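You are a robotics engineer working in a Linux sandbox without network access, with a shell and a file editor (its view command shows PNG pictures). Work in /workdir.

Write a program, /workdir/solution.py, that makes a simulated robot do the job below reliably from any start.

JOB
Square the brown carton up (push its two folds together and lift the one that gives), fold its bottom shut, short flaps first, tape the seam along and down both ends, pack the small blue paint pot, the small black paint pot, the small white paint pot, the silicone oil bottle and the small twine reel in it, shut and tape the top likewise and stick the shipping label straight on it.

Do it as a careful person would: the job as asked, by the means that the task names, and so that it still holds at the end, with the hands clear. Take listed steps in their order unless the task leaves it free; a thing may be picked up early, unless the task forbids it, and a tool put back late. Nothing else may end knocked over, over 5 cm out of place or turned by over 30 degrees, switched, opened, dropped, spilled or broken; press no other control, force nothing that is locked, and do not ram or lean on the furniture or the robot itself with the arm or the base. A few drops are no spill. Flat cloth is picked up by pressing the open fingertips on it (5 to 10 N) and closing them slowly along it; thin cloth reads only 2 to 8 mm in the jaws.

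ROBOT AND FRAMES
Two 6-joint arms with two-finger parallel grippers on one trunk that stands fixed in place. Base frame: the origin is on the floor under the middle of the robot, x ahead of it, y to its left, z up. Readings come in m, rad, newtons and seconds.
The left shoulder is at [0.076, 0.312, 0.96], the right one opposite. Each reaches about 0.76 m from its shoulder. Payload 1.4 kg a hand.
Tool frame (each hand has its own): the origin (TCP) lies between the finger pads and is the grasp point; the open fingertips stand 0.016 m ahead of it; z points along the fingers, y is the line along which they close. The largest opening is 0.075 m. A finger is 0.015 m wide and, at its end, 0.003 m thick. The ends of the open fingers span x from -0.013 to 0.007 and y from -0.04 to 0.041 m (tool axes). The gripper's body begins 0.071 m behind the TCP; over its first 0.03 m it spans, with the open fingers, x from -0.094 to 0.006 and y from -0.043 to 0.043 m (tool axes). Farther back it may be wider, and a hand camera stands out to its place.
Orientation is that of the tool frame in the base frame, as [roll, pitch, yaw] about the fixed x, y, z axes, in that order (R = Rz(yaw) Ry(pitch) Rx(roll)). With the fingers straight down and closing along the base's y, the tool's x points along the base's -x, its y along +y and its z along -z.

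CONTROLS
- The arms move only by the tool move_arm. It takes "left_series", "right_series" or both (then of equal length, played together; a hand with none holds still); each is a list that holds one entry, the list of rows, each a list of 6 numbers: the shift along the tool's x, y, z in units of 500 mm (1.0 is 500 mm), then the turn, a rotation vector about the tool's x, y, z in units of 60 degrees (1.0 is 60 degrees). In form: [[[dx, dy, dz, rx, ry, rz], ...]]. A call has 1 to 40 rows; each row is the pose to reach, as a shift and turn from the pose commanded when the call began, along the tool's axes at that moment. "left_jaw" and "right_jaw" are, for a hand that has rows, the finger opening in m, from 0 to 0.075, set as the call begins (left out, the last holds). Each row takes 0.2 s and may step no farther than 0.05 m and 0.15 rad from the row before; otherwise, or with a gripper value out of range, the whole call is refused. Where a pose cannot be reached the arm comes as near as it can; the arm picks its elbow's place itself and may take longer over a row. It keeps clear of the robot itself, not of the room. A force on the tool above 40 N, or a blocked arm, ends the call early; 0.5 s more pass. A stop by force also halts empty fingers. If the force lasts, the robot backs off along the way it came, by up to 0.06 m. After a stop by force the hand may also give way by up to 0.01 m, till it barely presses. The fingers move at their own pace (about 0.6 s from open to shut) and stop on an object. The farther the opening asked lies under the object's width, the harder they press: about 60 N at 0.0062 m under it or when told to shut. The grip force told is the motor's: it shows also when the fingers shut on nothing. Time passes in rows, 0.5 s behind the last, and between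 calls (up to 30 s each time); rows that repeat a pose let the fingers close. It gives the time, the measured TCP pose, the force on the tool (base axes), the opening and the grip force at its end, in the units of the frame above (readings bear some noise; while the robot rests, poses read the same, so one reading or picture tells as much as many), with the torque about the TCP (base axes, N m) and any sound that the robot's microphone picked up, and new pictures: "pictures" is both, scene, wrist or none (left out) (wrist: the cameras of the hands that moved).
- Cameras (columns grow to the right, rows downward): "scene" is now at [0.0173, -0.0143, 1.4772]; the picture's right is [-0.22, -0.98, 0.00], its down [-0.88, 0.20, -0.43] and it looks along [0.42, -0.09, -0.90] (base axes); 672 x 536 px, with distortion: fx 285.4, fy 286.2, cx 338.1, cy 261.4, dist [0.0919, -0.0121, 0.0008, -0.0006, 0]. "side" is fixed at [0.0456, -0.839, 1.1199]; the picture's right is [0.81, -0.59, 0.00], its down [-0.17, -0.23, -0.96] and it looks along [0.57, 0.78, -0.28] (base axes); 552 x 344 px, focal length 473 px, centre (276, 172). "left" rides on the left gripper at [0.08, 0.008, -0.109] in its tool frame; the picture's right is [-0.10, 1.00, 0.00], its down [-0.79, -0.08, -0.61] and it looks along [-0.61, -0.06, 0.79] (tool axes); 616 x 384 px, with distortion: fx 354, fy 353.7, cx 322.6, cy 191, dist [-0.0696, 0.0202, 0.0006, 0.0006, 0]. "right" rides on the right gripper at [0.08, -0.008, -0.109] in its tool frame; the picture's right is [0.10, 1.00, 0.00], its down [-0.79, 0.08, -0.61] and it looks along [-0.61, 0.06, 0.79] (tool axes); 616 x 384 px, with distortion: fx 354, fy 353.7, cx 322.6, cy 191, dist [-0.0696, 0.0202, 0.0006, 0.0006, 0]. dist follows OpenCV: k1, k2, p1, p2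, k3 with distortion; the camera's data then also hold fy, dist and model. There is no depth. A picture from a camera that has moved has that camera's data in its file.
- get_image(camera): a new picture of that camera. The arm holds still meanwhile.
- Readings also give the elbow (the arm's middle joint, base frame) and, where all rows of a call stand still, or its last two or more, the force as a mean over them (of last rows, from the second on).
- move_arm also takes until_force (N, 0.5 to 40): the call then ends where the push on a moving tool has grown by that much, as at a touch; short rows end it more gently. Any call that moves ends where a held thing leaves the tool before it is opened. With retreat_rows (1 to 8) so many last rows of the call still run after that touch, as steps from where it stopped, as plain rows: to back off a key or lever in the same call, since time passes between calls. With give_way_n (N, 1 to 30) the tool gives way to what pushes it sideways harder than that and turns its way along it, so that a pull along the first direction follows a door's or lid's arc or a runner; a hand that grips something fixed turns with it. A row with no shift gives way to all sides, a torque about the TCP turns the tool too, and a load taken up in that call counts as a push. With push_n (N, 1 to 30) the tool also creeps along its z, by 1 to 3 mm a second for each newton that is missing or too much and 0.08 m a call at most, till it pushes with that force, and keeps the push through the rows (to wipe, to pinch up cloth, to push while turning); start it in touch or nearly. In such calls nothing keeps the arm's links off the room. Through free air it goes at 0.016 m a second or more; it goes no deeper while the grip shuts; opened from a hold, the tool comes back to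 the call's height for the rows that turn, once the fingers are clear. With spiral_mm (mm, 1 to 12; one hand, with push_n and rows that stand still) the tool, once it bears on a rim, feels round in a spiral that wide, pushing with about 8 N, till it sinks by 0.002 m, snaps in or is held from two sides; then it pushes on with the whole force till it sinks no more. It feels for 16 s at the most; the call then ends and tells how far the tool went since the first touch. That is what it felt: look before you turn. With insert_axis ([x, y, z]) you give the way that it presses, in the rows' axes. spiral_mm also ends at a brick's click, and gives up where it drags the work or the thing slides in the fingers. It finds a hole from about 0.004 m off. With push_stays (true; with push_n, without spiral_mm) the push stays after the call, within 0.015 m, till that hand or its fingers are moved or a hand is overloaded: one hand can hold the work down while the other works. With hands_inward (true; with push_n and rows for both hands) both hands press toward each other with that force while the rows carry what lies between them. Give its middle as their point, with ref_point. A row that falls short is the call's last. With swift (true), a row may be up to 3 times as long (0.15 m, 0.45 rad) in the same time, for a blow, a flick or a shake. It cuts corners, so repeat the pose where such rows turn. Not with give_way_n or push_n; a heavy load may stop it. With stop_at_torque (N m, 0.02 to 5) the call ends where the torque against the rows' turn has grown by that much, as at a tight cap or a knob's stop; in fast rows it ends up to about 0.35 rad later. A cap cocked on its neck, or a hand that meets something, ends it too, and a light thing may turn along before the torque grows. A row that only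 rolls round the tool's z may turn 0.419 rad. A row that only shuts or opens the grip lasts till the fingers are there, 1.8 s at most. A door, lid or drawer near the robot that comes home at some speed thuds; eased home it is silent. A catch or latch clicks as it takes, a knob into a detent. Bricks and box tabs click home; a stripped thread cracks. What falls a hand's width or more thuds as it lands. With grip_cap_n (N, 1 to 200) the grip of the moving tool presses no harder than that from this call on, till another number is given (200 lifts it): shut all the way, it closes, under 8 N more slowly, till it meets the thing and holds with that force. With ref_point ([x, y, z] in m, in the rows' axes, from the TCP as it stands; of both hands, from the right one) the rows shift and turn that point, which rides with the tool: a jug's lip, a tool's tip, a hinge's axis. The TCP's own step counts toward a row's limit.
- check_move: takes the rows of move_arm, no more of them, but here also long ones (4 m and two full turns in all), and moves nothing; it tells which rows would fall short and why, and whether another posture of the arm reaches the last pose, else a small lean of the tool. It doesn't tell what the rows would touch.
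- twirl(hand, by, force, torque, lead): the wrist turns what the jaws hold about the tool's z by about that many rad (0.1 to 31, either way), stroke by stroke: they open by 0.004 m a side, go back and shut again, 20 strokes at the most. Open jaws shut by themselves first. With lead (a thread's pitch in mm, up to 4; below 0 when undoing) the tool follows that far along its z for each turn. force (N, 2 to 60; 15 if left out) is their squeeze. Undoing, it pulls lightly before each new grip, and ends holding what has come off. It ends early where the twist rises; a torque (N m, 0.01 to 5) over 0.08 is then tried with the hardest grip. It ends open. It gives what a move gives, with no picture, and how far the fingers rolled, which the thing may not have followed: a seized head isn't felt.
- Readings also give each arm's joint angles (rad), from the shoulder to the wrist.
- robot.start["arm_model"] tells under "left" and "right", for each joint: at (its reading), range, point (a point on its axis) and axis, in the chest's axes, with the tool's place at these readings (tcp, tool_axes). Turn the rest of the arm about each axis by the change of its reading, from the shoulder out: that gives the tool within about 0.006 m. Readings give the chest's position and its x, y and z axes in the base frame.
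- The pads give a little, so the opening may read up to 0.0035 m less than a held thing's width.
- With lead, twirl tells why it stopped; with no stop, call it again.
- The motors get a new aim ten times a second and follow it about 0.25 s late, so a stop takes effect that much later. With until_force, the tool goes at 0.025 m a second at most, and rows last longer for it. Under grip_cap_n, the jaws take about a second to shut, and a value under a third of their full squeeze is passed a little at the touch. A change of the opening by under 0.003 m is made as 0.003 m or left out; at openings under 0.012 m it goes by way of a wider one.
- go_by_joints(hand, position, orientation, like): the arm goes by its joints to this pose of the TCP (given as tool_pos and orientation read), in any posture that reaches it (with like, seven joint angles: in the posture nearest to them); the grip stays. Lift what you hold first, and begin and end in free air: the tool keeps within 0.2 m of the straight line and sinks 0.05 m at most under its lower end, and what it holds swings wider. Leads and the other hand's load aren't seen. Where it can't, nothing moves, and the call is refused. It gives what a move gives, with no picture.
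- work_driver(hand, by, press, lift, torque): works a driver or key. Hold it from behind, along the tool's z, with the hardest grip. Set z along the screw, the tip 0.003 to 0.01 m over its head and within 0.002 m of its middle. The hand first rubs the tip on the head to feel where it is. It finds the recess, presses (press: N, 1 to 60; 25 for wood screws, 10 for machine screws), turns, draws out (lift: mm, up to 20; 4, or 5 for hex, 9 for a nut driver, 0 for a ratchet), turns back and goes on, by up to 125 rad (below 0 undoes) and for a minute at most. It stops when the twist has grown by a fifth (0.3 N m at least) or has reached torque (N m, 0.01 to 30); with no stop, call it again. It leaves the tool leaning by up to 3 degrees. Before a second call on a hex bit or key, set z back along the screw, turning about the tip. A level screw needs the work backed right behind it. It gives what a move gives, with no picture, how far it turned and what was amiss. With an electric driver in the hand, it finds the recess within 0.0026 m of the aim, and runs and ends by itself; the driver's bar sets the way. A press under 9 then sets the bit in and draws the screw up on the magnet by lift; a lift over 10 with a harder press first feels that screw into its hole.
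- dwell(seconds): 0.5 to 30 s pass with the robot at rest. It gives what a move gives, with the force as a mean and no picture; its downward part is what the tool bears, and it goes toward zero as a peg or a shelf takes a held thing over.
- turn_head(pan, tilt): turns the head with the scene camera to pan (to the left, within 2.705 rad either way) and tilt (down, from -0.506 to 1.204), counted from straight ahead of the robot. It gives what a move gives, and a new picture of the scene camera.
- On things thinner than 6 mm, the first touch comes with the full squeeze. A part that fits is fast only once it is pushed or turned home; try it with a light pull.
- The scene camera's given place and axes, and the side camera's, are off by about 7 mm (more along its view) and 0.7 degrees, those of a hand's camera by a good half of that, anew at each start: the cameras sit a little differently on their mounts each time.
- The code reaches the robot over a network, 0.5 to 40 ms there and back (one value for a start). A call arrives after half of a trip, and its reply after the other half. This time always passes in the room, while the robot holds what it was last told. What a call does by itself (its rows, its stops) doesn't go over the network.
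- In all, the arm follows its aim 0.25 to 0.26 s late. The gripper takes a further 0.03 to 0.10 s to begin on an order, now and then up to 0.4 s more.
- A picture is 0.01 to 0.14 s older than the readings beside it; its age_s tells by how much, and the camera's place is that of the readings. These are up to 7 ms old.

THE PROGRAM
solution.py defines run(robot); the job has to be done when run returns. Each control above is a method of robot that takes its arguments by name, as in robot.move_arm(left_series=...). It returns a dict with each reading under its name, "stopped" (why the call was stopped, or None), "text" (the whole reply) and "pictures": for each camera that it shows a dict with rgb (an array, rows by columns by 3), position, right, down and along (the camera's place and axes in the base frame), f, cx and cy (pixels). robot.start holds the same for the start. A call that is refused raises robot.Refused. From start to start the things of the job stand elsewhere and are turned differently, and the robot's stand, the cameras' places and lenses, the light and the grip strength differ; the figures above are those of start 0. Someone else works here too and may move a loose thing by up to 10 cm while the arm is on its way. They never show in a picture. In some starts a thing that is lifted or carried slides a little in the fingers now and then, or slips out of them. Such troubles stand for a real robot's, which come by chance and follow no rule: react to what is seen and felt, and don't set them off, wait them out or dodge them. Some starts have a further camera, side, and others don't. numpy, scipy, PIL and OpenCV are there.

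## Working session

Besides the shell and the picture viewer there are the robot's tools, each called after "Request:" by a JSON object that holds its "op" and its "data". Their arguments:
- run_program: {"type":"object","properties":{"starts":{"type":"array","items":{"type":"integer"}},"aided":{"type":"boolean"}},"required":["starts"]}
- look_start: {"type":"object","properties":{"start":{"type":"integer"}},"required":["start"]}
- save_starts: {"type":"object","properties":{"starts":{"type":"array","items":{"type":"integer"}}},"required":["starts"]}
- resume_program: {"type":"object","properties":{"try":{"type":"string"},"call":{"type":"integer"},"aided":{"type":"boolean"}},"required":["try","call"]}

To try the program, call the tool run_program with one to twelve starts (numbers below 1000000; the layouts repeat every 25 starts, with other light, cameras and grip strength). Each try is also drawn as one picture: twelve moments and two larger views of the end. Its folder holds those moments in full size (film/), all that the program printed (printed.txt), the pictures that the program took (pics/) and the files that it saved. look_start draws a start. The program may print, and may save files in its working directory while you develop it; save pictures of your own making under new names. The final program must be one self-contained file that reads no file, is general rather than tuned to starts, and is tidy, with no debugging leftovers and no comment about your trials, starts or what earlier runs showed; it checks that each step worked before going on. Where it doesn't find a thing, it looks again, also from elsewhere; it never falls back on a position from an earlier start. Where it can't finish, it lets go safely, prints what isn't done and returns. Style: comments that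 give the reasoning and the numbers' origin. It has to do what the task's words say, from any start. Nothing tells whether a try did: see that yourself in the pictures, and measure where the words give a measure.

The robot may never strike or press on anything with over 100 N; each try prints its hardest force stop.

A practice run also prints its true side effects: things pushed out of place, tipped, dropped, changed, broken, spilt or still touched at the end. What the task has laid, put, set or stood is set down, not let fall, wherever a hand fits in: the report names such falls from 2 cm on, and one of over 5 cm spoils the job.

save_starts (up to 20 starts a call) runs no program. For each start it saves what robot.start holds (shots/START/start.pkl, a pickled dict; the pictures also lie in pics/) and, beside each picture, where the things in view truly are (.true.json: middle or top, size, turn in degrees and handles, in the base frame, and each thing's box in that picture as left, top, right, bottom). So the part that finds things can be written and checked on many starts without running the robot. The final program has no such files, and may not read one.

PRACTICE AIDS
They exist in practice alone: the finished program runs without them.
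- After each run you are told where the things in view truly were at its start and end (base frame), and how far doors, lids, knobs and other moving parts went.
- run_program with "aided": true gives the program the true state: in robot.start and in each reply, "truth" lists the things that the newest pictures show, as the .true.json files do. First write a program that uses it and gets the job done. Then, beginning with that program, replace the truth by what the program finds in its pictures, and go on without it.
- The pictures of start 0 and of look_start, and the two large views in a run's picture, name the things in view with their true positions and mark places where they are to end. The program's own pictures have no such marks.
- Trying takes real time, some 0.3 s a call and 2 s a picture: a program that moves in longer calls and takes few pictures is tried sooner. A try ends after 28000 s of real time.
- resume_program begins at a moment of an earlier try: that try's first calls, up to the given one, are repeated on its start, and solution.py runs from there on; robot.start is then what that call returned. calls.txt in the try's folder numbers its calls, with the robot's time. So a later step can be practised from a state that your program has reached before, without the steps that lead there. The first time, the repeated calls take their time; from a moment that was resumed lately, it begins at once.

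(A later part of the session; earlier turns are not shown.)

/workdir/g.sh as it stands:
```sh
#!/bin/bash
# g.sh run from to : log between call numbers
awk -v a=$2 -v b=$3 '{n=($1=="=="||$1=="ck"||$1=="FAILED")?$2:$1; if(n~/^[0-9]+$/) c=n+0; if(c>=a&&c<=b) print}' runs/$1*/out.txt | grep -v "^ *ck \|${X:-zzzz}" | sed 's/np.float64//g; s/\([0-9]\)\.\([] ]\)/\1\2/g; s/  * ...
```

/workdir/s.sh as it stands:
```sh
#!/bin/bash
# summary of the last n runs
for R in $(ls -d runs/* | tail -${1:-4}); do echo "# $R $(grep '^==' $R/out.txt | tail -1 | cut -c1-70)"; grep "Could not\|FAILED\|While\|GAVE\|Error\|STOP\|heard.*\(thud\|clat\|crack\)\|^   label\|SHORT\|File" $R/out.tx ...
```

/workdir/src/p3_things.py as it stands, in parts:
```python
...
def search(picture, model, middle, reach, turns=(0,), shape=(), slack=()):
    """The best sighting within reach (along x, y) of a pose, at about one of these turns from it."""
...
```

```bash
cd /workdir; W=150 N=10 ./s.sh 12
```

```text
# runs/136_start104 == 910 t1487 (1229s) tape the second half of the top seam
    DEV 230 left 740mm 70deg [ 1.82  0.31 -0.17 -0.74 -0.49  1.27] 24 STOP
Could not tape the second half of the top seam: a move ended early: stopped in row 32 (right hand): the held thing left the tool; the commanded pose i
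FAILED 933 ['tape_half:2143', 'travel:461', 'play:515']
Could not tape the second half of the top seam: the fingers missed the gun's handle.
FAILED 969 ['tape_half:2135', 'move_gun:1719', 'carry_gun:1659', 'take_gun:1424']
Could not tape the second half of the top seam: the fingers missed the gun's handle.
FAILED 1001 ['tape_half:2135', 'move_gun:1719', 'carry_gun:1659', 'take_gun:1424']
Could not tape the second half of the top seam: the fingers missed the gun's handle.
FAILED 1025 ['tape_half:2135', 'move_gun:1719', 'carry_gun:1659', 'take_gun:1424']
GAVE UP
# runs/136_start105 == 1034 t1622 (1374s) DONE
   label [-6. -2.] 1.0
# runs/136_start106 == 1123 t1792 (1591s) DONE
    DEV 535 left 154mm 18deg [ 0.33  0.08  0.1  -0.1  -0.09  0.08] 12 STOP
Could not pack the blue paint pot: a move ended early: stopped in row 7 (left hand): the held thing left the tool; the commanded pose is now the measu
FAILED 535 ['<lambda>:2543', 'pack:2272', 'relay:2259', 'set_down:2240', 'travel:461', 'play:515']
Could not pack the blue paint pot: a move ended early: stopped in row 4 (left hand): the held thing left the tool; the commanded pose is now the measu
FAILED 557 ['<lambda>:2543', 'pack:2272', 'relay:2258', 'take_item:2226', 'go:440', 'play:515']
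   label [-10.   4.] 0.4
# runs/136_start107 == 1097 t1789 (1531s) DONE
    STOP 293 ['right'] stopped in row 1 (right hand): the arm was blocked (hand on something outside); the comman
    DEV 293 right 105mm 21deg [0.   0.04 0.04 0.27 0.03 0.03] 1 STOP
Could not tape the first half of the bottom seam: a move ended early: stopped in row 1 (right hand): the arm was blocked (hand on something outside); 
FAILED 293 ['tape_half:2140', 'hold_flaps:2106', 'press_flaps:2086', 'lead:445', 'play:515']
    SHORT 566 right hand out of reach, approached as far as the arm can row 17 (row 17: joint 4 at its end (1 is at the shoulder); short by 0.009 m an
   label [ 1. -7.] 0.7
# runs/136_start108 == 1028 t1616 (1384s) DONE
   label [-5.  3.] -0.3
# runs/136_start112 == 1000 t1602 (1339s) DONE
    SHORT 498 right hand out of reach, approached as far as the arm can row 4 (row 4: the arm can't take that pose from this posture; short by 0.012 m
    DEV 499 right 763mm 168deg [-1.9  -0.52  0.7   0.2  -0.11  1.46] 40 STOP
   label [ 0. -6.] -0.6
# runs/136_start113 == 882 t1426 (1191s) tape the first half of the top seam
Could not pack the black paint pot: the fingers missed the black paint pot.
FAILED 560 ['<lambda>:2543', 'pack:2273', 'take_item:2221']
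Could not pack the black paint pot: the fingers missed the black paint pot.
FAILED 599 ['<lambda>:2543', 'pack:2273', 'take_item:2221']
Could not tape the first half of the top seam: a move ended early: stopped in row 9 (right hand): the held thing left the tool; the commanded pose is 
FAILED 928 ['tape_half:2141', 'take_gun:1427', 'go:440', 'play:515']
Could not tape the first half of the top seam: the tape gun is not to be seen.
FAILED 946 ['tape_half:2135', 'move_gun:1711', 'locate_gun:1406', 'find:1248']
Could not tape the first half of the top seam: the tape gun is not to be seen.
FAILED 961 ['tape_half:2135', 'move_gun:1711', 'locate_gun:1406', 'find:1248']
# runs/136_start114 == 1079 t1748 (1502s) DONE
    SHORT 591 right hand out of reach, approached as far as the arm can row 6 (row 6: joint 4 at its end (1 is at the shoulder); short by 0.021 m and 
    DEV 592 right 352mm 57deg [-0.64 -0.55  0.49  0.11 -0.06  0.37] 20 STOP
   label [ -2. -11.] -0.6
# runs/136_start115 == 1076 t1673 (1455s) DONE
    DEV 216 left 432mm 43deg [ 0.81  0.14 -0.08 -0.34 -0.2   0.59] 25 STOP
    DEV 220 left 414mm 41deg [ 0.78  0.13 -0.06 -0.34 -0.19  0.57] 11 STOP
    DEV 226 left 410mm 40deg [ 0.77  0.13 -0.06 -0.33 -0.19  0.56] 11 STOP
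    DEV 228 left 387mm 38deg [ 0.72  0.12 -0.06 -0.3  -0.17  0.52] 11 STOP
   label [-0. -6.] -0.7
# runs/136_start116 == 636 t1027 (886s) pack the white paint pot
Could not square the carton up: the flat carton does not slide to its place.
FAILED 100 ['square_up:1813', 'slide_flat:1751']
    SHORT 639 left hand out of reach, approached as far as the arm can row 40 (row 40: the arm would meet the robot's body; short by 0.016 m and 0.07 
    SHORT 641 left hand out of reach, approached as far as the arm can row 1 (row 1: the arm would meet the robot's body; short by 0.018 m and 0.087 r
    SHORT 643 left hand out of reach, approached as far as the arm can row 1 (row 1: the arm would meet the robot's body; short by 0.016 m and 0.07 ra
Could not pack the white paint pot: a move ended early: row 1 (row 1: the arm would meet the robot's body; short by 0.016 m and 0.07 rad.
FAILED 644 ['<lambda>:2543', 'pack:2267', 'place_carton:2691', 'place_carton:2465', 'wring:2407', 'approach:1265', 'hover:2403', 'travel:461', 'play:5
    SHORT 647 left hand out of reach, approached as far as the arm can row 2 (row 2: the arm would meet the robot's body; short by 0.014 m and 0.0 rad
    SHORT 661 left hand out of reach, approached as far as the arm can row 35 (row 35: the arm would meet the robot's body; short by 0.008 m and 0.052
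    SHORT 663 left hand out of reach, approached as far as the arm can row 1 (row 1: the arm would meet the robot's body; short by 0.012 m and 0.087 r
# runs/136_start121 == 265 t386 (344s) tape the first half of the bottom seam
    DEV 222 left 639mm 62deg [ 1.48  0.19 -0.06 -0.62 -0.38  1.05] 23 STOP
    DEV 228 left 622mm 61deg [ 1.41  0.19 -0.06 -0.59 -0.37  1.  ] 18 STOP
    DEV 314 right 380mm 124deg [ 0.68 -0.79  0.73 -0.94 -0.06 -1.24] 24 STOP
Could not tape the first half of the bottom seam: a move ended early: stopped in row 8 (right hand): the held thing left the tool; the commanded pose 
FAILED 314 ['tape_half:2143', 'travel:461', 'play:515']
Could not tape the first half of the bottom seam: the tape gun is not to be seen.
FAILED 333 ['tape_half:2135', 'move_gun:1711', 'locate_gun:1406', 'find:1248']
Could not tape the first half of the bottom seam: the tape gun is not to be seen.
FAILED 348 ['tape_half:2135', 'move_gun:1711', 'locate_gun:1406', 'find:1248']
    SHORT 351 left hand out of reach, approached as far as the arm can row 1 (row 1: joint 4 at its end (1 is at the shoulder); short by 0.008 m and 0
# runs/136_start122 == 1058 t1651 (1445s) DONE
   label [-5. -6.] -0.3
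```

```bash
cd /workdir; X="lost\|^(\|droop\| C \[" W=170 ./g.sh 136_start104 920 1030 | head -40; X="lost\|^(\|droop\| C \[" W=170 ./g.sh 136_start113 915 980 | head -30;  X="lost\|^(\|droop\| C \[" W=170 ./g.sh 136_start121 300 370 | head -24
cat > /tmp/lastpic.py <<'EOF'
import sys,glob,re,cv2,numpy as np
ims=[]
for r in sys.argv[1:]:
    r,_,k=r.partition(':'); fs=sorted(glob.glob(f'/workdir/runs/{r}/pics/*_scene.png'),key=lambda f:int(re.search(r'(\d+)_\w+\.png',f)[1]))
    f=fs[int(k or -1)]; print(f); im=cv2.imread(f); ims.append(cv2.resize(im[60:400,230:672],None,fx=1.25,fy=1.25,interpolation=cv2.INTER_CUBIC))
cv2.imwrite('/workdir/v/m.png',np.hstack(ims))
EOF
python /tmp/lastpic.py 136_start104:-3 136_start113:-3 136_start121:-3
```

```text
 921 held 39 l [4 62 116] o44 F[2 1 9]
 922 C [0.445 -0.222] -4 [94 90 90 90 90] 0.98 0.72 0.7 e [-16 -8] bb=90 fb=90 lb=90 bt=90 ft=90 lt=90 lw=88
 923 see tape gun [0.233 -0.745] -1 1.00 0.81 1.5 e 
 925 see tape gun [0.232 -0.749] 1 0.97 0.87 0.4 e [-28 -6 0] 0 
Could not tape the second half of the top seam: a move ended early: stopped in row 32 (right hand): the held thing left the tool; the commanded pose is now the measured o
FAILED 933 ['tape_half:2143', 'travel:461', 'play:515']
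 940 C [0.446 -0.222] -4 [94 91 87 89 89] 1.00 0.83 0.6 e 
 flaps [91 87 89 89] bb=90 rb=90 bt=90 ft=90 rt=98
 946 UNSURE tape gun [0.465 -0.73] 61 0.52 0.43 3.2 e 
 947 UNSURE tape gun [0.464 -0.732] 60 0.55 0.43 3.0 e 
 949 UNSURE tape gun [0.461 -0.739] 60 0.44 0.45 2.8 e 
 951 see tape gun [0.471 -0.721] 61 0.63 0.43 2.8 e 
 951 see tape gun [0.471 -0.721] 61 0.63 0.43 2.8 e 
 up (-1, -24, 0, -40) -1.07 [-0.55 0.13]
 carry [0.91 -0.41] [0.395 -0.585] 5 [-0.58 0.13]
 953 see tape gun [0.47 -0.72] 62 0.57 0.41 3.0 e 
 955 UNSURE tape gun [0.47 -0.72] 62 0.00 -0.01 10.0 e [-16 4 -12] -19 
 956 UNSURE tape gun [0.475 -0.756] 89 0.68 0.22 8.4 e [-11 -32 -12] 8 
 958 UNSURE tape gun [0.466 -0.728] 62 0.51 0.44 2.9 e 
 960 UNSURE tape gun [0.47 -0.713] 69 0.41 0.43 2.3 e 
 962 see tape gun [0.47 -0.721] 61 0.62 0.43 2.8 e 
Could not tape the second half of the top seam: the fingers missed the gun's handle.
FAILED 969 ['tape_half:2135', 'move_gun:1719', 'carry_gun:1659', 'take_gun:1424']
 976 C [0.446 -0.222] -4 [94 91 86 88 89] 1.00 0.83 0.6 e 
 flaps [91 86 88 89] bb=90 rb=90 bt=90 ft=90 rt=98
 982 UNSURE tape gun [0.473 -0.746] 59 0.54 0.46 2.8 e 
 983 UNSURE tape gun [0.473 -0.745] 59 0.52 0.46 2.7 e 
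 985 UNSURE tape gun [0.468 -0.755] 57 0.46 0.46 2.6 e 
 987 see tape gun [0.477 -0.743] 57 0.63 0.44 2.6 e 
 987 see tape gun [0.477 -0.743] 57 0.63 0.44 2.6 e 
 up (-1, -24, 0, -40) -1.38 [-0.76 0.11]
 carry [0.91 -0.41] [0.395 -0.585] 5 [-0.78 0.12]
 989 see tape gun [0.474 -0.743] 58 0.59 0.45 2.7 e 
 991 UNSURE tape gun [0.474 -0.743] 58 0.00 -0.02 10.0 e [-14 -0 -4] -20 
 992 UNSURE tape gun [0.475 -0.775] 87 0.70 0.25 8.3 e [-13 -32 -4] 9 
 994 see tape gun [0.471 -0.741] 53 0.60 0.45 2.4 e 
Could not tape the second half of the top seam: the fingers missed the gun's handle.
FAILED 1001 ['tape_half:2135', 'move_gun:1719', 'carry_gun:1659', 'take_gun:1424']
 1007 C [0.446 -0.222] -4 [94 91 86 87 89] 1.00 0.83 0.6 e 
 flaps [91 86 87 89] bb=90 rb=90 bt=90 ft=90 lt=90 rt=98
 915 held 40 l [4 56 114] o44 F[0 1 7] r [62 -56 106] o0 F[2 1 4]
 918 C [0.452 -0.228] 3 [93 90 90 90 90] 1.00 0.74 0.6 e [4 4] bb=90 rb=95 bt=90 ft=90 lt=90 rt=97
 919 see tape gun [0.217 -0.753] 1 0.97 0.80 1.2 e 
 921 see tape gun [0.218 -0.755] 1 0.94 0.87 0.3 e [17 0 0] 1 
Could not tape the first half of the top seam: a move ended early: stopped in row 9 (right hand): the held thing left the tool; the commanded pose is now the measured one
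FAILED 928 ['tape_half:2141', 'take_gun:1427', 'go:440', 'play:515']
 935 C [0.456 -0.228] 1 [93 90 90 89 90] 0.94 0.88 0.5 e 
 flaps [54 90 48 90] fb=90 lb=90 bt=53 ft=52 lt=89 rt=97 lw=88
 941 UNSURE tape gun [0.423 -0.846] 120 0.71 0.71 5.2 e [235 -71 0] -59 
 942 UNSURE tape gun [0.423 -0.846] 120 0.71 0.71 5.2 e [235 -71 0] -59 
 944 UNSURE tape gun [0.547 -0.73] -118 0.12 0.05 9.5 e [359 45 0] 63 
 946 UNSURE tape gun [0.42 -0.844] 121 0.72 0.68 5.7 e [232 -69 0] -58 
Could not tape the first half of the top seam: the tape gun is not to be seen.
FAILED 946 ['tape_half:2135', 'move_gun:1711', 'locate_gun:1406', 'find:1248']
 950 C [0.456 -0.227] 1 [93 55 90 51 90] 1.00 0.92 0.5 e 
 flaps [55 90 48 90] fb=90 lb=90 bt=53 ft=52 lt=89 rt=97 lw=88
 956 UNSURE tape gun [0.422 -0.847] 120 0.71 0.71 5.2 e [234 -72 0] -59 
 957 UNSURE tape gun [0.422 -0.847] 120 0.71 0.71 5.2 e [234 -72 0] -59 
 959 UNSURE tape gun [0.603 -0.624] -120 0.30 0.24 8.7 e [415 151 0] 61 
 961 UNSURE tape gun [0.42 -0.844] 121 0.72 0.69 5.6 e [232 -69 0] -58 
Could not tape the first half of the top seam: the tape gun is not to be seen.
FAILED 961 ['tape_half:2135', 'move_gun:1711', 'locate_gun:1406', 'find:1248']
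 965 C [0.456 -0.228] 1 [93 56 90 51 90] 1.00 0.92 0.5 e 
 flaps [56 90 48 90] fb=90 lb=90 bt=53 ft=52 lt=89 rt=97 lw=88
 971 UNSURE tape gun [0.422 -0.847] 120 0.71 0.71 5.3 e [234 -72 0] -59 
 972 UNSURE tape gun [0.422 -0.847] 120 0.70 0.72 5.3 e [234 -72 0] -59 
 974 UNSURE tape gun [0.566 -0.731] -99 0.25 0.07 7.4 e [378 44 0] 82 
 976 UNSURE tape gun [0.42 -0.844] 121 0.72 0.68 5.6 e [232 -69 0] -58 
Could not tape the first half of the top seam: the tape gun is not to be seen.
FAILED 976 ['tape_half:2135', 'move_gun:1711', 'locate_gun:1406', 'find:1248']
 300 held 39 l [0 67 188] o44 F[-1 3 11] r [47 -54 182] o0 F[2 1 6]
 303 C [0.479 -0.22] 2 [90 90 90 90 90] 0.95 0.78 1.0 e [-8 -12] bb=90 fb=90 lb=96 rb=97 ft=6 lw=88
 304 see tape gun [0.216 -0.771] 10 1.00 0.79 1.7 e 
 306 see tape gun [0.213 -0.771] 11 0.88 0.85 0.3 e [-28 -7 0] -1 
 DEV 314 right 380mm 124deg [0.68 -0.79 0.73 -0.94 -0.06 -1.24] 24 STOP
Could not tape the first half of the bottom seam: a move ended early: stopped in row 8 (right hand): the held thing left the tool; the commanded pose is now the measured 
FAILED 314 ['tape_half:2143', 'travel:461', 'play:515']
 322 C [0.486 -0.208] 1 [90 88 90 90 90] 0.88 0.88 0.9 e 
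 flaps [54 90 54 90] bb=53 fb=53 lb=96 rb=97 ft=1
 328 UNSURE tape gun [0.502 -0.83] 140 0.66 0.63 7.2 e [141 50 0] 83 
 329 UNSURE tape gun [0.502 -0.83] 140 0.65 0.64 7.2 e [141 50 0] 83 
 331 UNSURE tape gun [0.298 -0.673] -60 0.67 0.66 5.7 e [-63 207 0] 63 
 333 UNSURE tape gun [0.503 -0.825] 141 0.65 0.60 7.4 e [142 55 0] 84 
Could not tape the first half of the bottom seam: the tape gun is not to be seen.
FAILED 333 ['tape_half:2135', 'move_gun:1711', 'locate_gun:1406', 'find:1248']
 337 C [0.486 -0.206] 0 [90 56 90 54 90] 0.90 0.89 0.8 e 
 flaps [56 90 54 90] bb=53 fb=53 lb=96 rb=97 ft=1
 343 UNSURE tape gun [0.502 -0.83] 140 0.65 0.63 7.2 e [141 50 0] 83 
 344 UNSURE tape gun [0.502 -0.83] 140 0.65 0.63 7.2 e [141 50 0] 83 
 346 UNSURE tape gun [0.502 -0.836] 140 0.64 0.67 6.7 e [141 44 0] 83 
 348 UNSURE tape gun [0.502 -0.824] 141 0.65 0.60 7.4 e [141 56 0] 84 
Could not tape the first half of the bottom seam: the tape gun is not to be seen.
FAILED 348 ['tape_half:2135', 'move_gun:1711', 'locate_gun:1406', 'find:1248']
 SHORT 351 left hand out of reach, approached as far as the arm can row 1 (row 1: joint 4 at its end (1 is at the shoulder); short by 0.008 m and 0.017 rad)
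/workdir/runs/136_start104/pics/1044_scene.png
/workdir/runs/136_start113/pics/1005_scene.png
/workdir/runs/136_start121/pics/394_scene.png
```

View /workdir/v/m.png

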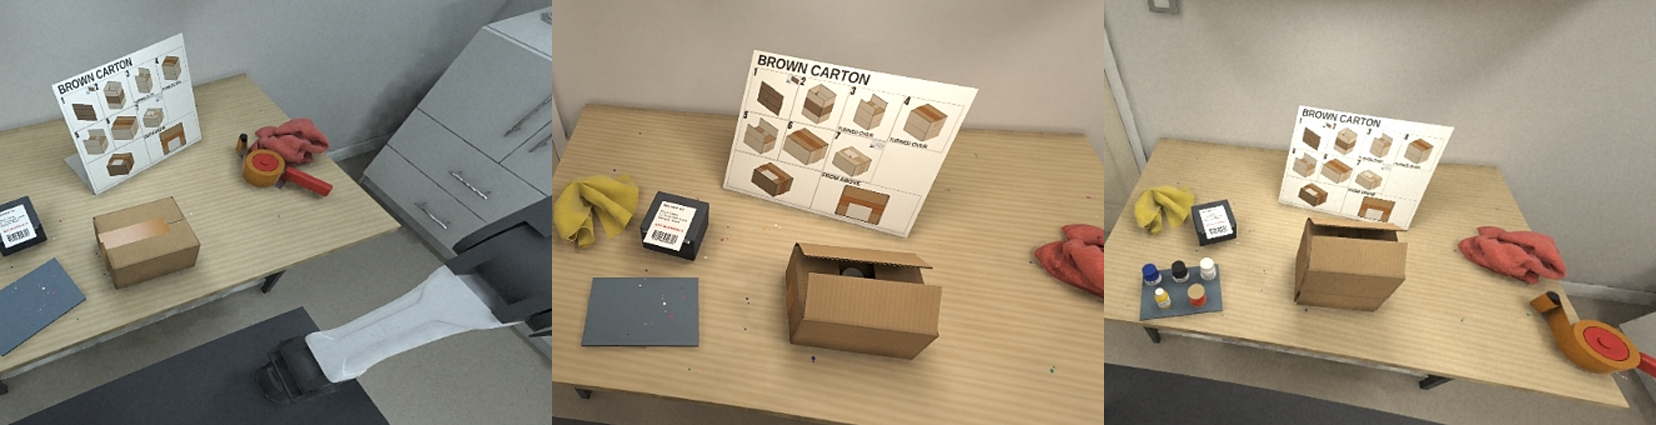

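```bash
cd /workdir && wc -l src/*.py && cat src/p2_picture.py
```

```text
   117 src/dev.py
   567 src/p1_arm.py
   235 src/p2_picture.py
   282 src/p3_things.py
   417 src/p4_bench.py
  1114 src/p5_job.py
  2732 total
from p1_arm import *  #dev

# ---------------------------------------------------------------------------------------------
# Pictures
#
# A thing is modelled as a list of parts, each the corners of a convex solid and a colour; later
# parts cover earlier ones, and a part whose colour is None may look anyhow.
# It is found by sliding its drawing over the picture, and measured by
# fitting the drawing's outlines to the colour edges.
# ---------------------------------------------------------------------------------------------

# Colours are told by (log red/green, log green/blue, log brightness), less the bench's values in
# the same camera. That takes out the camera's colour cast and the light; shade only changes the last.
CARD_TINT = np.array([0.09, 0.115])


def ramp(value, none, full):
    return ((value - none) / (full - none)).clip(0, 1).astype(np.float32)


def card_share(rg, gb, light):
    brown = (rg * CARD_TINT[0] + gb * CARD_TINT[1]) / (CARD_TINT @ CARD_TINT)
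    aside = (rg * CARD_TINT[1] - gb * CARD_TINT[0]) / (CARD_TINT @ CARD_TINT)
    return ramp(brown, 0.19, 0.81) * ramp(np.abs(aside) / (0.25 + 0.2 * np.abs(brown)), 2, 1)


def band(value, low, high, soft):
    return ramp(value, low - soft, low) * ramp(value, high + soft, high)


# Typical tones: red (0.9, 0), tape (0.3, 0.55), yellow (0.1, 1.1), blue (-0.4, -0.9), white and
# black (-0.1, -0.2), the mat (-0.22, -0.3). Each ramp lies halfway to the colours next to it.
COLOURS = {
    'card': card_share,
    'bench': lambda rg, gb, light: band(rg, -0.025, 0.05, 0.03) * band(gb, -0.04, 0.07, 0.04),
    'buff': lambda rg, gb, light: band(rg, -0.03, 0.15, 0.15) * band(gb, 0.03, 0.2, 0.2),
    'red': lambda rg, gb, light: ramp(rg, 0.3, 0.65) * ramp(gb, 0.45, 0.2),
    'tape': lambda rg, gb, light: band(rg, 0.18, 0.45, 0.12) * ramp(gb, 0.17, 0.4),
    'yellow': lambda rg, gb, light: ramp(rg, 0.45, 0.3) * ramp(gb, 0.2, 0.7),
    'blue': lambda rg, gb, light: ramp(gb, -0.4, -0.68),
    'mat': lambda rg, gb, light: band(rg, -0.36, -0.17, 0.07) * band(gb, -0.45, -0.2, 0.12) * ramp(light, -0.1, -0.4),
    'white': lambda rg, gb, light: (band(rg, -0.14, -0.03, 0.07) * ramp(gb, -0.05, -0.13)
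                                    * ramp(light, -0.55, 0.0)),
    'black': lambda rg, gb, light: (band(rg, -0.17, 0.0, 0.08) * band(gb, -0.35, -0.08, 0.15)
                                    * ramp(light, -0.6, -1.1)),
}


class Picture:
    """A picture without distortion, with its camera's pose and what is hidden in it."""

    def __init__(self, shot):
        self.focal = np.array([shot['f'], shot.get('fy', shot['f'])])
        self.centre = np.array([shot['cx'], shot['cy']])
        self.told = self.pose = frame(shot['position'], axes(shot['along'], shot['right']))
        rgb = np.asarray(shot['rgb'], np.uint8)
        self.shape = rows, columns = rgb.shape[:2]
        lens = np.r_[np.c_[np.diag(self.focal), self.centre], [UP]]
        u, v = cv2.initUndistortRectifyMap(lens, np.array(shot.get('dist', [0] * 5), float), None, lens,
                                           (columns, rows), cv2.CV_32FC1)
        rgb = cv2.remap(rgb, u, v, cv2.INTER_CUBIC, borderMode=cv2.BORDER_REPLICATE)
        self.rgb = rgb  #dev
        self.hidden = (u < 2) | (v < 2) | (u > columns - 3) | (v > rows - 3)
        self.hidden[[0, -1]] = self.hidden[:, [0, -1]] = True
        logs = np.log(cv2.GaussianBlur(rgb.astype(np.float32), (0, 0), 0.6) + 4)
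        self.tones = np.dstack([logs[..., :2] - logs[..., 1:], logs.mean(2)])
        self.bench, self.layers = ZERO, {}

    def layer(self, colour):
        """For each pixel how much of it has this colour, from 0 to 1."""
        if colour not in self.layers:
            self.layers[colour] = COLOURS[colour](*np.moveaxis(self.tones - self.bench, 2, 0))
        return self.layers[colour]

    def project(self, points, pose=None):
        seen = app(inv(self.pose if pose is None else pose), points)
        return self.centre + self.focal * seen[..., :2] / seen[..., 2:].clip(0.01)

    def scale(self, parts):
        """Pixels to the metre at the parts."""
        middle = np.concatenate([points for points, _ in parts]).mean(0)
        return self.focal[0] / np.linalg.norm(middle - self.pose[:3, 3])

    @staticmethod
    def at(image, pixels):
        """The image's values at these (column, row) places, interpolated."""
        return map_coordinates(image, [pixels[..., 1], pixels[..., 0]], float, order=1, mode='nearest')

    def draw(self, solids):
        """For each pixel the number of the last solid that covers it, counted from 1."""
        canvas = np.zeros(self.shape, np.uint8)
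        for number, points in enumerate(solids, 1):
            hull = cv2.convexHull((self.project(points).clip(-4000, 4000) * 16).astype(np.int32))
            cv2.fillConvexPoly(canvas, hull, number, shift=4)
        return canvas

    def masks(self, parts):
        """For each colour the pixels in which the parts show it, and the pixels that tell nothing."""
        canvas = self.draw([points for points, _ in parts])
        colours = ['background'] + [colour for _, colour in parts]
        masks = {colour: np.array([c == colour for c in colours])[canvas] for colour in colours[1:]}
        return masks, masks.pop(None, np.zeros(self.shape, bool))

    def hide(self, solids):
        self.hidden |= self.draw(solids) > 0

    def tones_at(self, points):
        """The tones at those of the points that are in view and well lit."""
        pixels = self.project(points)
        pixels = pixels[self.at(self.hidden, pixels) == 0].round().astype(int)
        tones = self.tones[pixels[:, 1], pixels[:, 0]]
        return tones[tones[:, 2] > 4.3]

    def best_shift(self, parts, shifts):
        """Of these shifts of the parts, the one that covers most of their colours, and its score.

        A rim round the parts counts against them where their colours go on beyond the outline.
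        """
        masks, unknown = self.masks(parts)
        masks = {colour: mask.astype(np.uint8) for colour, mask in masks.items() if mask.any()}
        if not masks:
            return shifts[0], 0.0
        rims = {colour: (cv2.dilate(mask, np.ones((11, 11))) - mask) * ~unknown for colour, mask in masks.items()}
        x, y, width, height = cv2.boundingRect(sum(masks.values()) + sum(rims.values()))
        middle = np.concatenate([points for points, _ in parts]).mean(0)
        places = self.project(middle + shifts) - self.project(middle) + [x + width // 2, y + height // 2]
        scores = np.zeros(len(shifts))
        for colour, mask in masks.items():
            kernel = (mask / mask.sum() - 0.7 * rims[colour] / (rims[colour].sum() + 1))[y:y + height, x:x + width]
            seen = np.where(self.hidden, np.float32(0.25), self.layer(colour))
            scores += self.at(cv2.filter2D(seen, -1, kernel, borderType=cv2.BORDER_CONSTANT), places)
        return shifts[scores.argmax()], scores.max() / len(masks)

    def edges(self, parts, reach):
        """Pairs points on the parts' outlines with the colour edges within reach (m) of them.

        Returns the points as weights on the parts' corners, the outline's normals, the edges'
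        pixels, and how many points were in view.
        """
        corners = np.concatenate([points for points, _ in parts])
        pixels, (masks, unknown) = self.project(corners), self.masks(parts)
        hidden = self.hidden | unknown
        reach = int(np.clip(reach * self.scale(parts), 3, 50))
        width = max(2, reach // 4)
        offsets = np.arange(-reach - width, reach + width + 1)
        found, in_view, first = [(np.zeros((0, len(corners))), np.zeros((0, 2)), np.zeros((0, 2)))], 0, 0
        drawn = {colour: cv2.GaussianBlur(mask.astype(np.float32), (0, 0), 1) for colour, mask in masks.items()}
        for points, colour in parts:
            hull = cv2.convexHull(pixels[first:first + len(points)].astype(np.float32), returnPoints=False)
            begin, end = first + hull[:, 0], first + np.roll(hull[:, 0], -1)
            first += len(points)
            if colour is None:
                continue
            # One point to about 6 mm of outline.
            counts = np.ceil(np.linalg.norm(corners[end] - corners[begin], axis=1) / 0.006).astype(int)
            along = np.concatenate([(np.arange(n) + 0.5) / n for n in counts])[:, None]
            begin, end = np.repeat(begin, counts), np.repeat(end, counts)
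            weights = np.eye(len(corners))[begin] * (1 - along) + np.eye(len(corners))[end] * along
            spots, normals = self.project(weights @ corners), (pixels[end] - pixels[begin])[:, ::-1] * [1, -1]
            normals /= np.linalg.norm(normals, axis=1, keepdims=True) + 1e-9
            inside, on, outside = (self.at(drawn[colour], spots + k * normals) for k in (-2, 0, 2))
            free = (inside - outside > 0.6) & (on < 0.85) & (self.at(hidden, spots + 3 * normals) == 0)
            free &= self.at(hidden, spots - 2 * normals) == 0
            if not free.any():
                continue
            weights, spots, normals = weights[free], spots[free], normals[free]
            in_view += len(spots)
            lines = spots[:, None] + normals[:, None] * offsets[:, None]
            step = np.array([[1.0] * width + [0.0] + [-1.0] * width]) / width
            drop = cv2.filter2D(self.at(self.layer(colour), lines), -1, step)
            drop *= cv2.filter2D(self.at(self.hidden, lines), -1, np.ones_like(step)) < 0.5
            # Of two edges the nearer one is preferred; a parabola gives the place between pixels.
            drop = (drop * (1 - 0.3 * (offsets / reach) ** 2))[:, width:-width]
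            peak = drop.argmax(1).clip(1, 2 * reach - 1)
            before, top, after = (drop[np.arange(len(peak)), peak + k] for k in (-1, 0, 1))
            good = (top > 0.4) & (np.minimum(before, after) > 0) & (np.maximum(before, after) <= top)
            shift = peak - reach + 0.5 * (before - after) / np.minimum(before - 2 * top + after, -1e-6)
            found.append((weights[good], normals[good], (spots + normals * shift[:, None])[good]))
        return [np.concatenate(column) for column in zip(*found)] + [in_view]


def fit(pictures, model, spread, reaches, cameras=None):
    """Fits model(x), a list of parts, to the pictures, with x held near 0 by its spread.

    With cameras(x) the pictures' poses are fitted too. Returns x, its standard deviations, and
    the share of the visible outline that has an edge within 2 pixels or 2 mm.
    """
    spread = np.asarray(spread, float)
    x = np.zeros(len(spread))

    def poses(x):
        return cameras(x) if cameras else [picture.pose for picture in pictures]

    def errors(x):
        corners = np.concatenate([points for points, _ in model(x)])
        return np.concatenate([((picture.project(weights @ corners, pose) - pixels) * normals).sum(1)
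                               for picture, pose, (weights, normals, pixels, _)
                               in zip(pictures, poses(x), edges)])

    for reach in reaches:
        edges = [picture.edges(model(x), reach) for picture in pictures]
        # Errors beyond a fifth of the reach count less and less.
        tolerance = np.concatenate([np.full(len(found[0]), np.clip(reach * picture.scale(model(x)) / 5, 0.8, 10))
                                    for picture, found in zip(pictures, edges)])
        for _ in range(3):
            error = errors(x)
            slopes = np.array([(errors(x + d) - error) * 1e3 for d in np.diag(spread * 1e-3)]).T
            weighted = slopes.T * 0.25 / tolerance ** 2 / (1 + (error / tolerance) ** 2) ** 2
            doubt = np.linalg.inv(weighted @ slopes + np.eye(len(x)))
            x = x - spread * (doubt @ (weighted @ error + x / spread))
        for picture, pose in zip(pictures, poses(x)):
            picture.pose = pose
    near = max(2, 0.002 * min(picture.scale(model(x)) for picture in pictures))
    in_view = sum(found[3] for found in edges)
    return x, spread * np.sqrt(np.diag(doubt)), (np.abs(errors(x)) < near).sum() / max(in_view, 8)


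def bench_tones(pictures, on_card=None):
    """The bench's tones in one camera's pictures.

    They lie a known step from the carton's, which are read at the points on_card. Without such
    points they are the commonest tones that have that brown beside them.
    """
    places = np.mgrid[0.38:0.7:0.006, -0.7:0.4:0.006].reshape(2, -1).T
    tones = np.concatenate([picture.tones_at(np.c_[places, np.full(len(places), TABLE)]) for picture in pictures])
    if on_card is None:
        bins = np.arange(-0.15, 0.6, 0.005)
        count = cv2.GaussianBlur(np.histogram2d(tones[:, 0], tones[:, 1], [bins, bins])[0], (0, 0), 2.5)
        i, j = (CARD_TINT / 0.005).round().astype(int)
        both = count[:-i, :-j] + np.minimum(count[i:, j:], 2 * count[:-i, :-j])
        tint = bins[list(np.unravel_index(both.argmax(), both.shape))] + 0.0025
    else:
        tint = np.median(np.concatenate([picture.tones_at(on_card) for picture in pictures]), axis=0)[:2] - CARD_TINT
    near = np.linalg.norm(tones[:, :2] - tint, axis=1) < 0.04
    return np.median(tones[near], axis=0) if near.any() else ZERO
```

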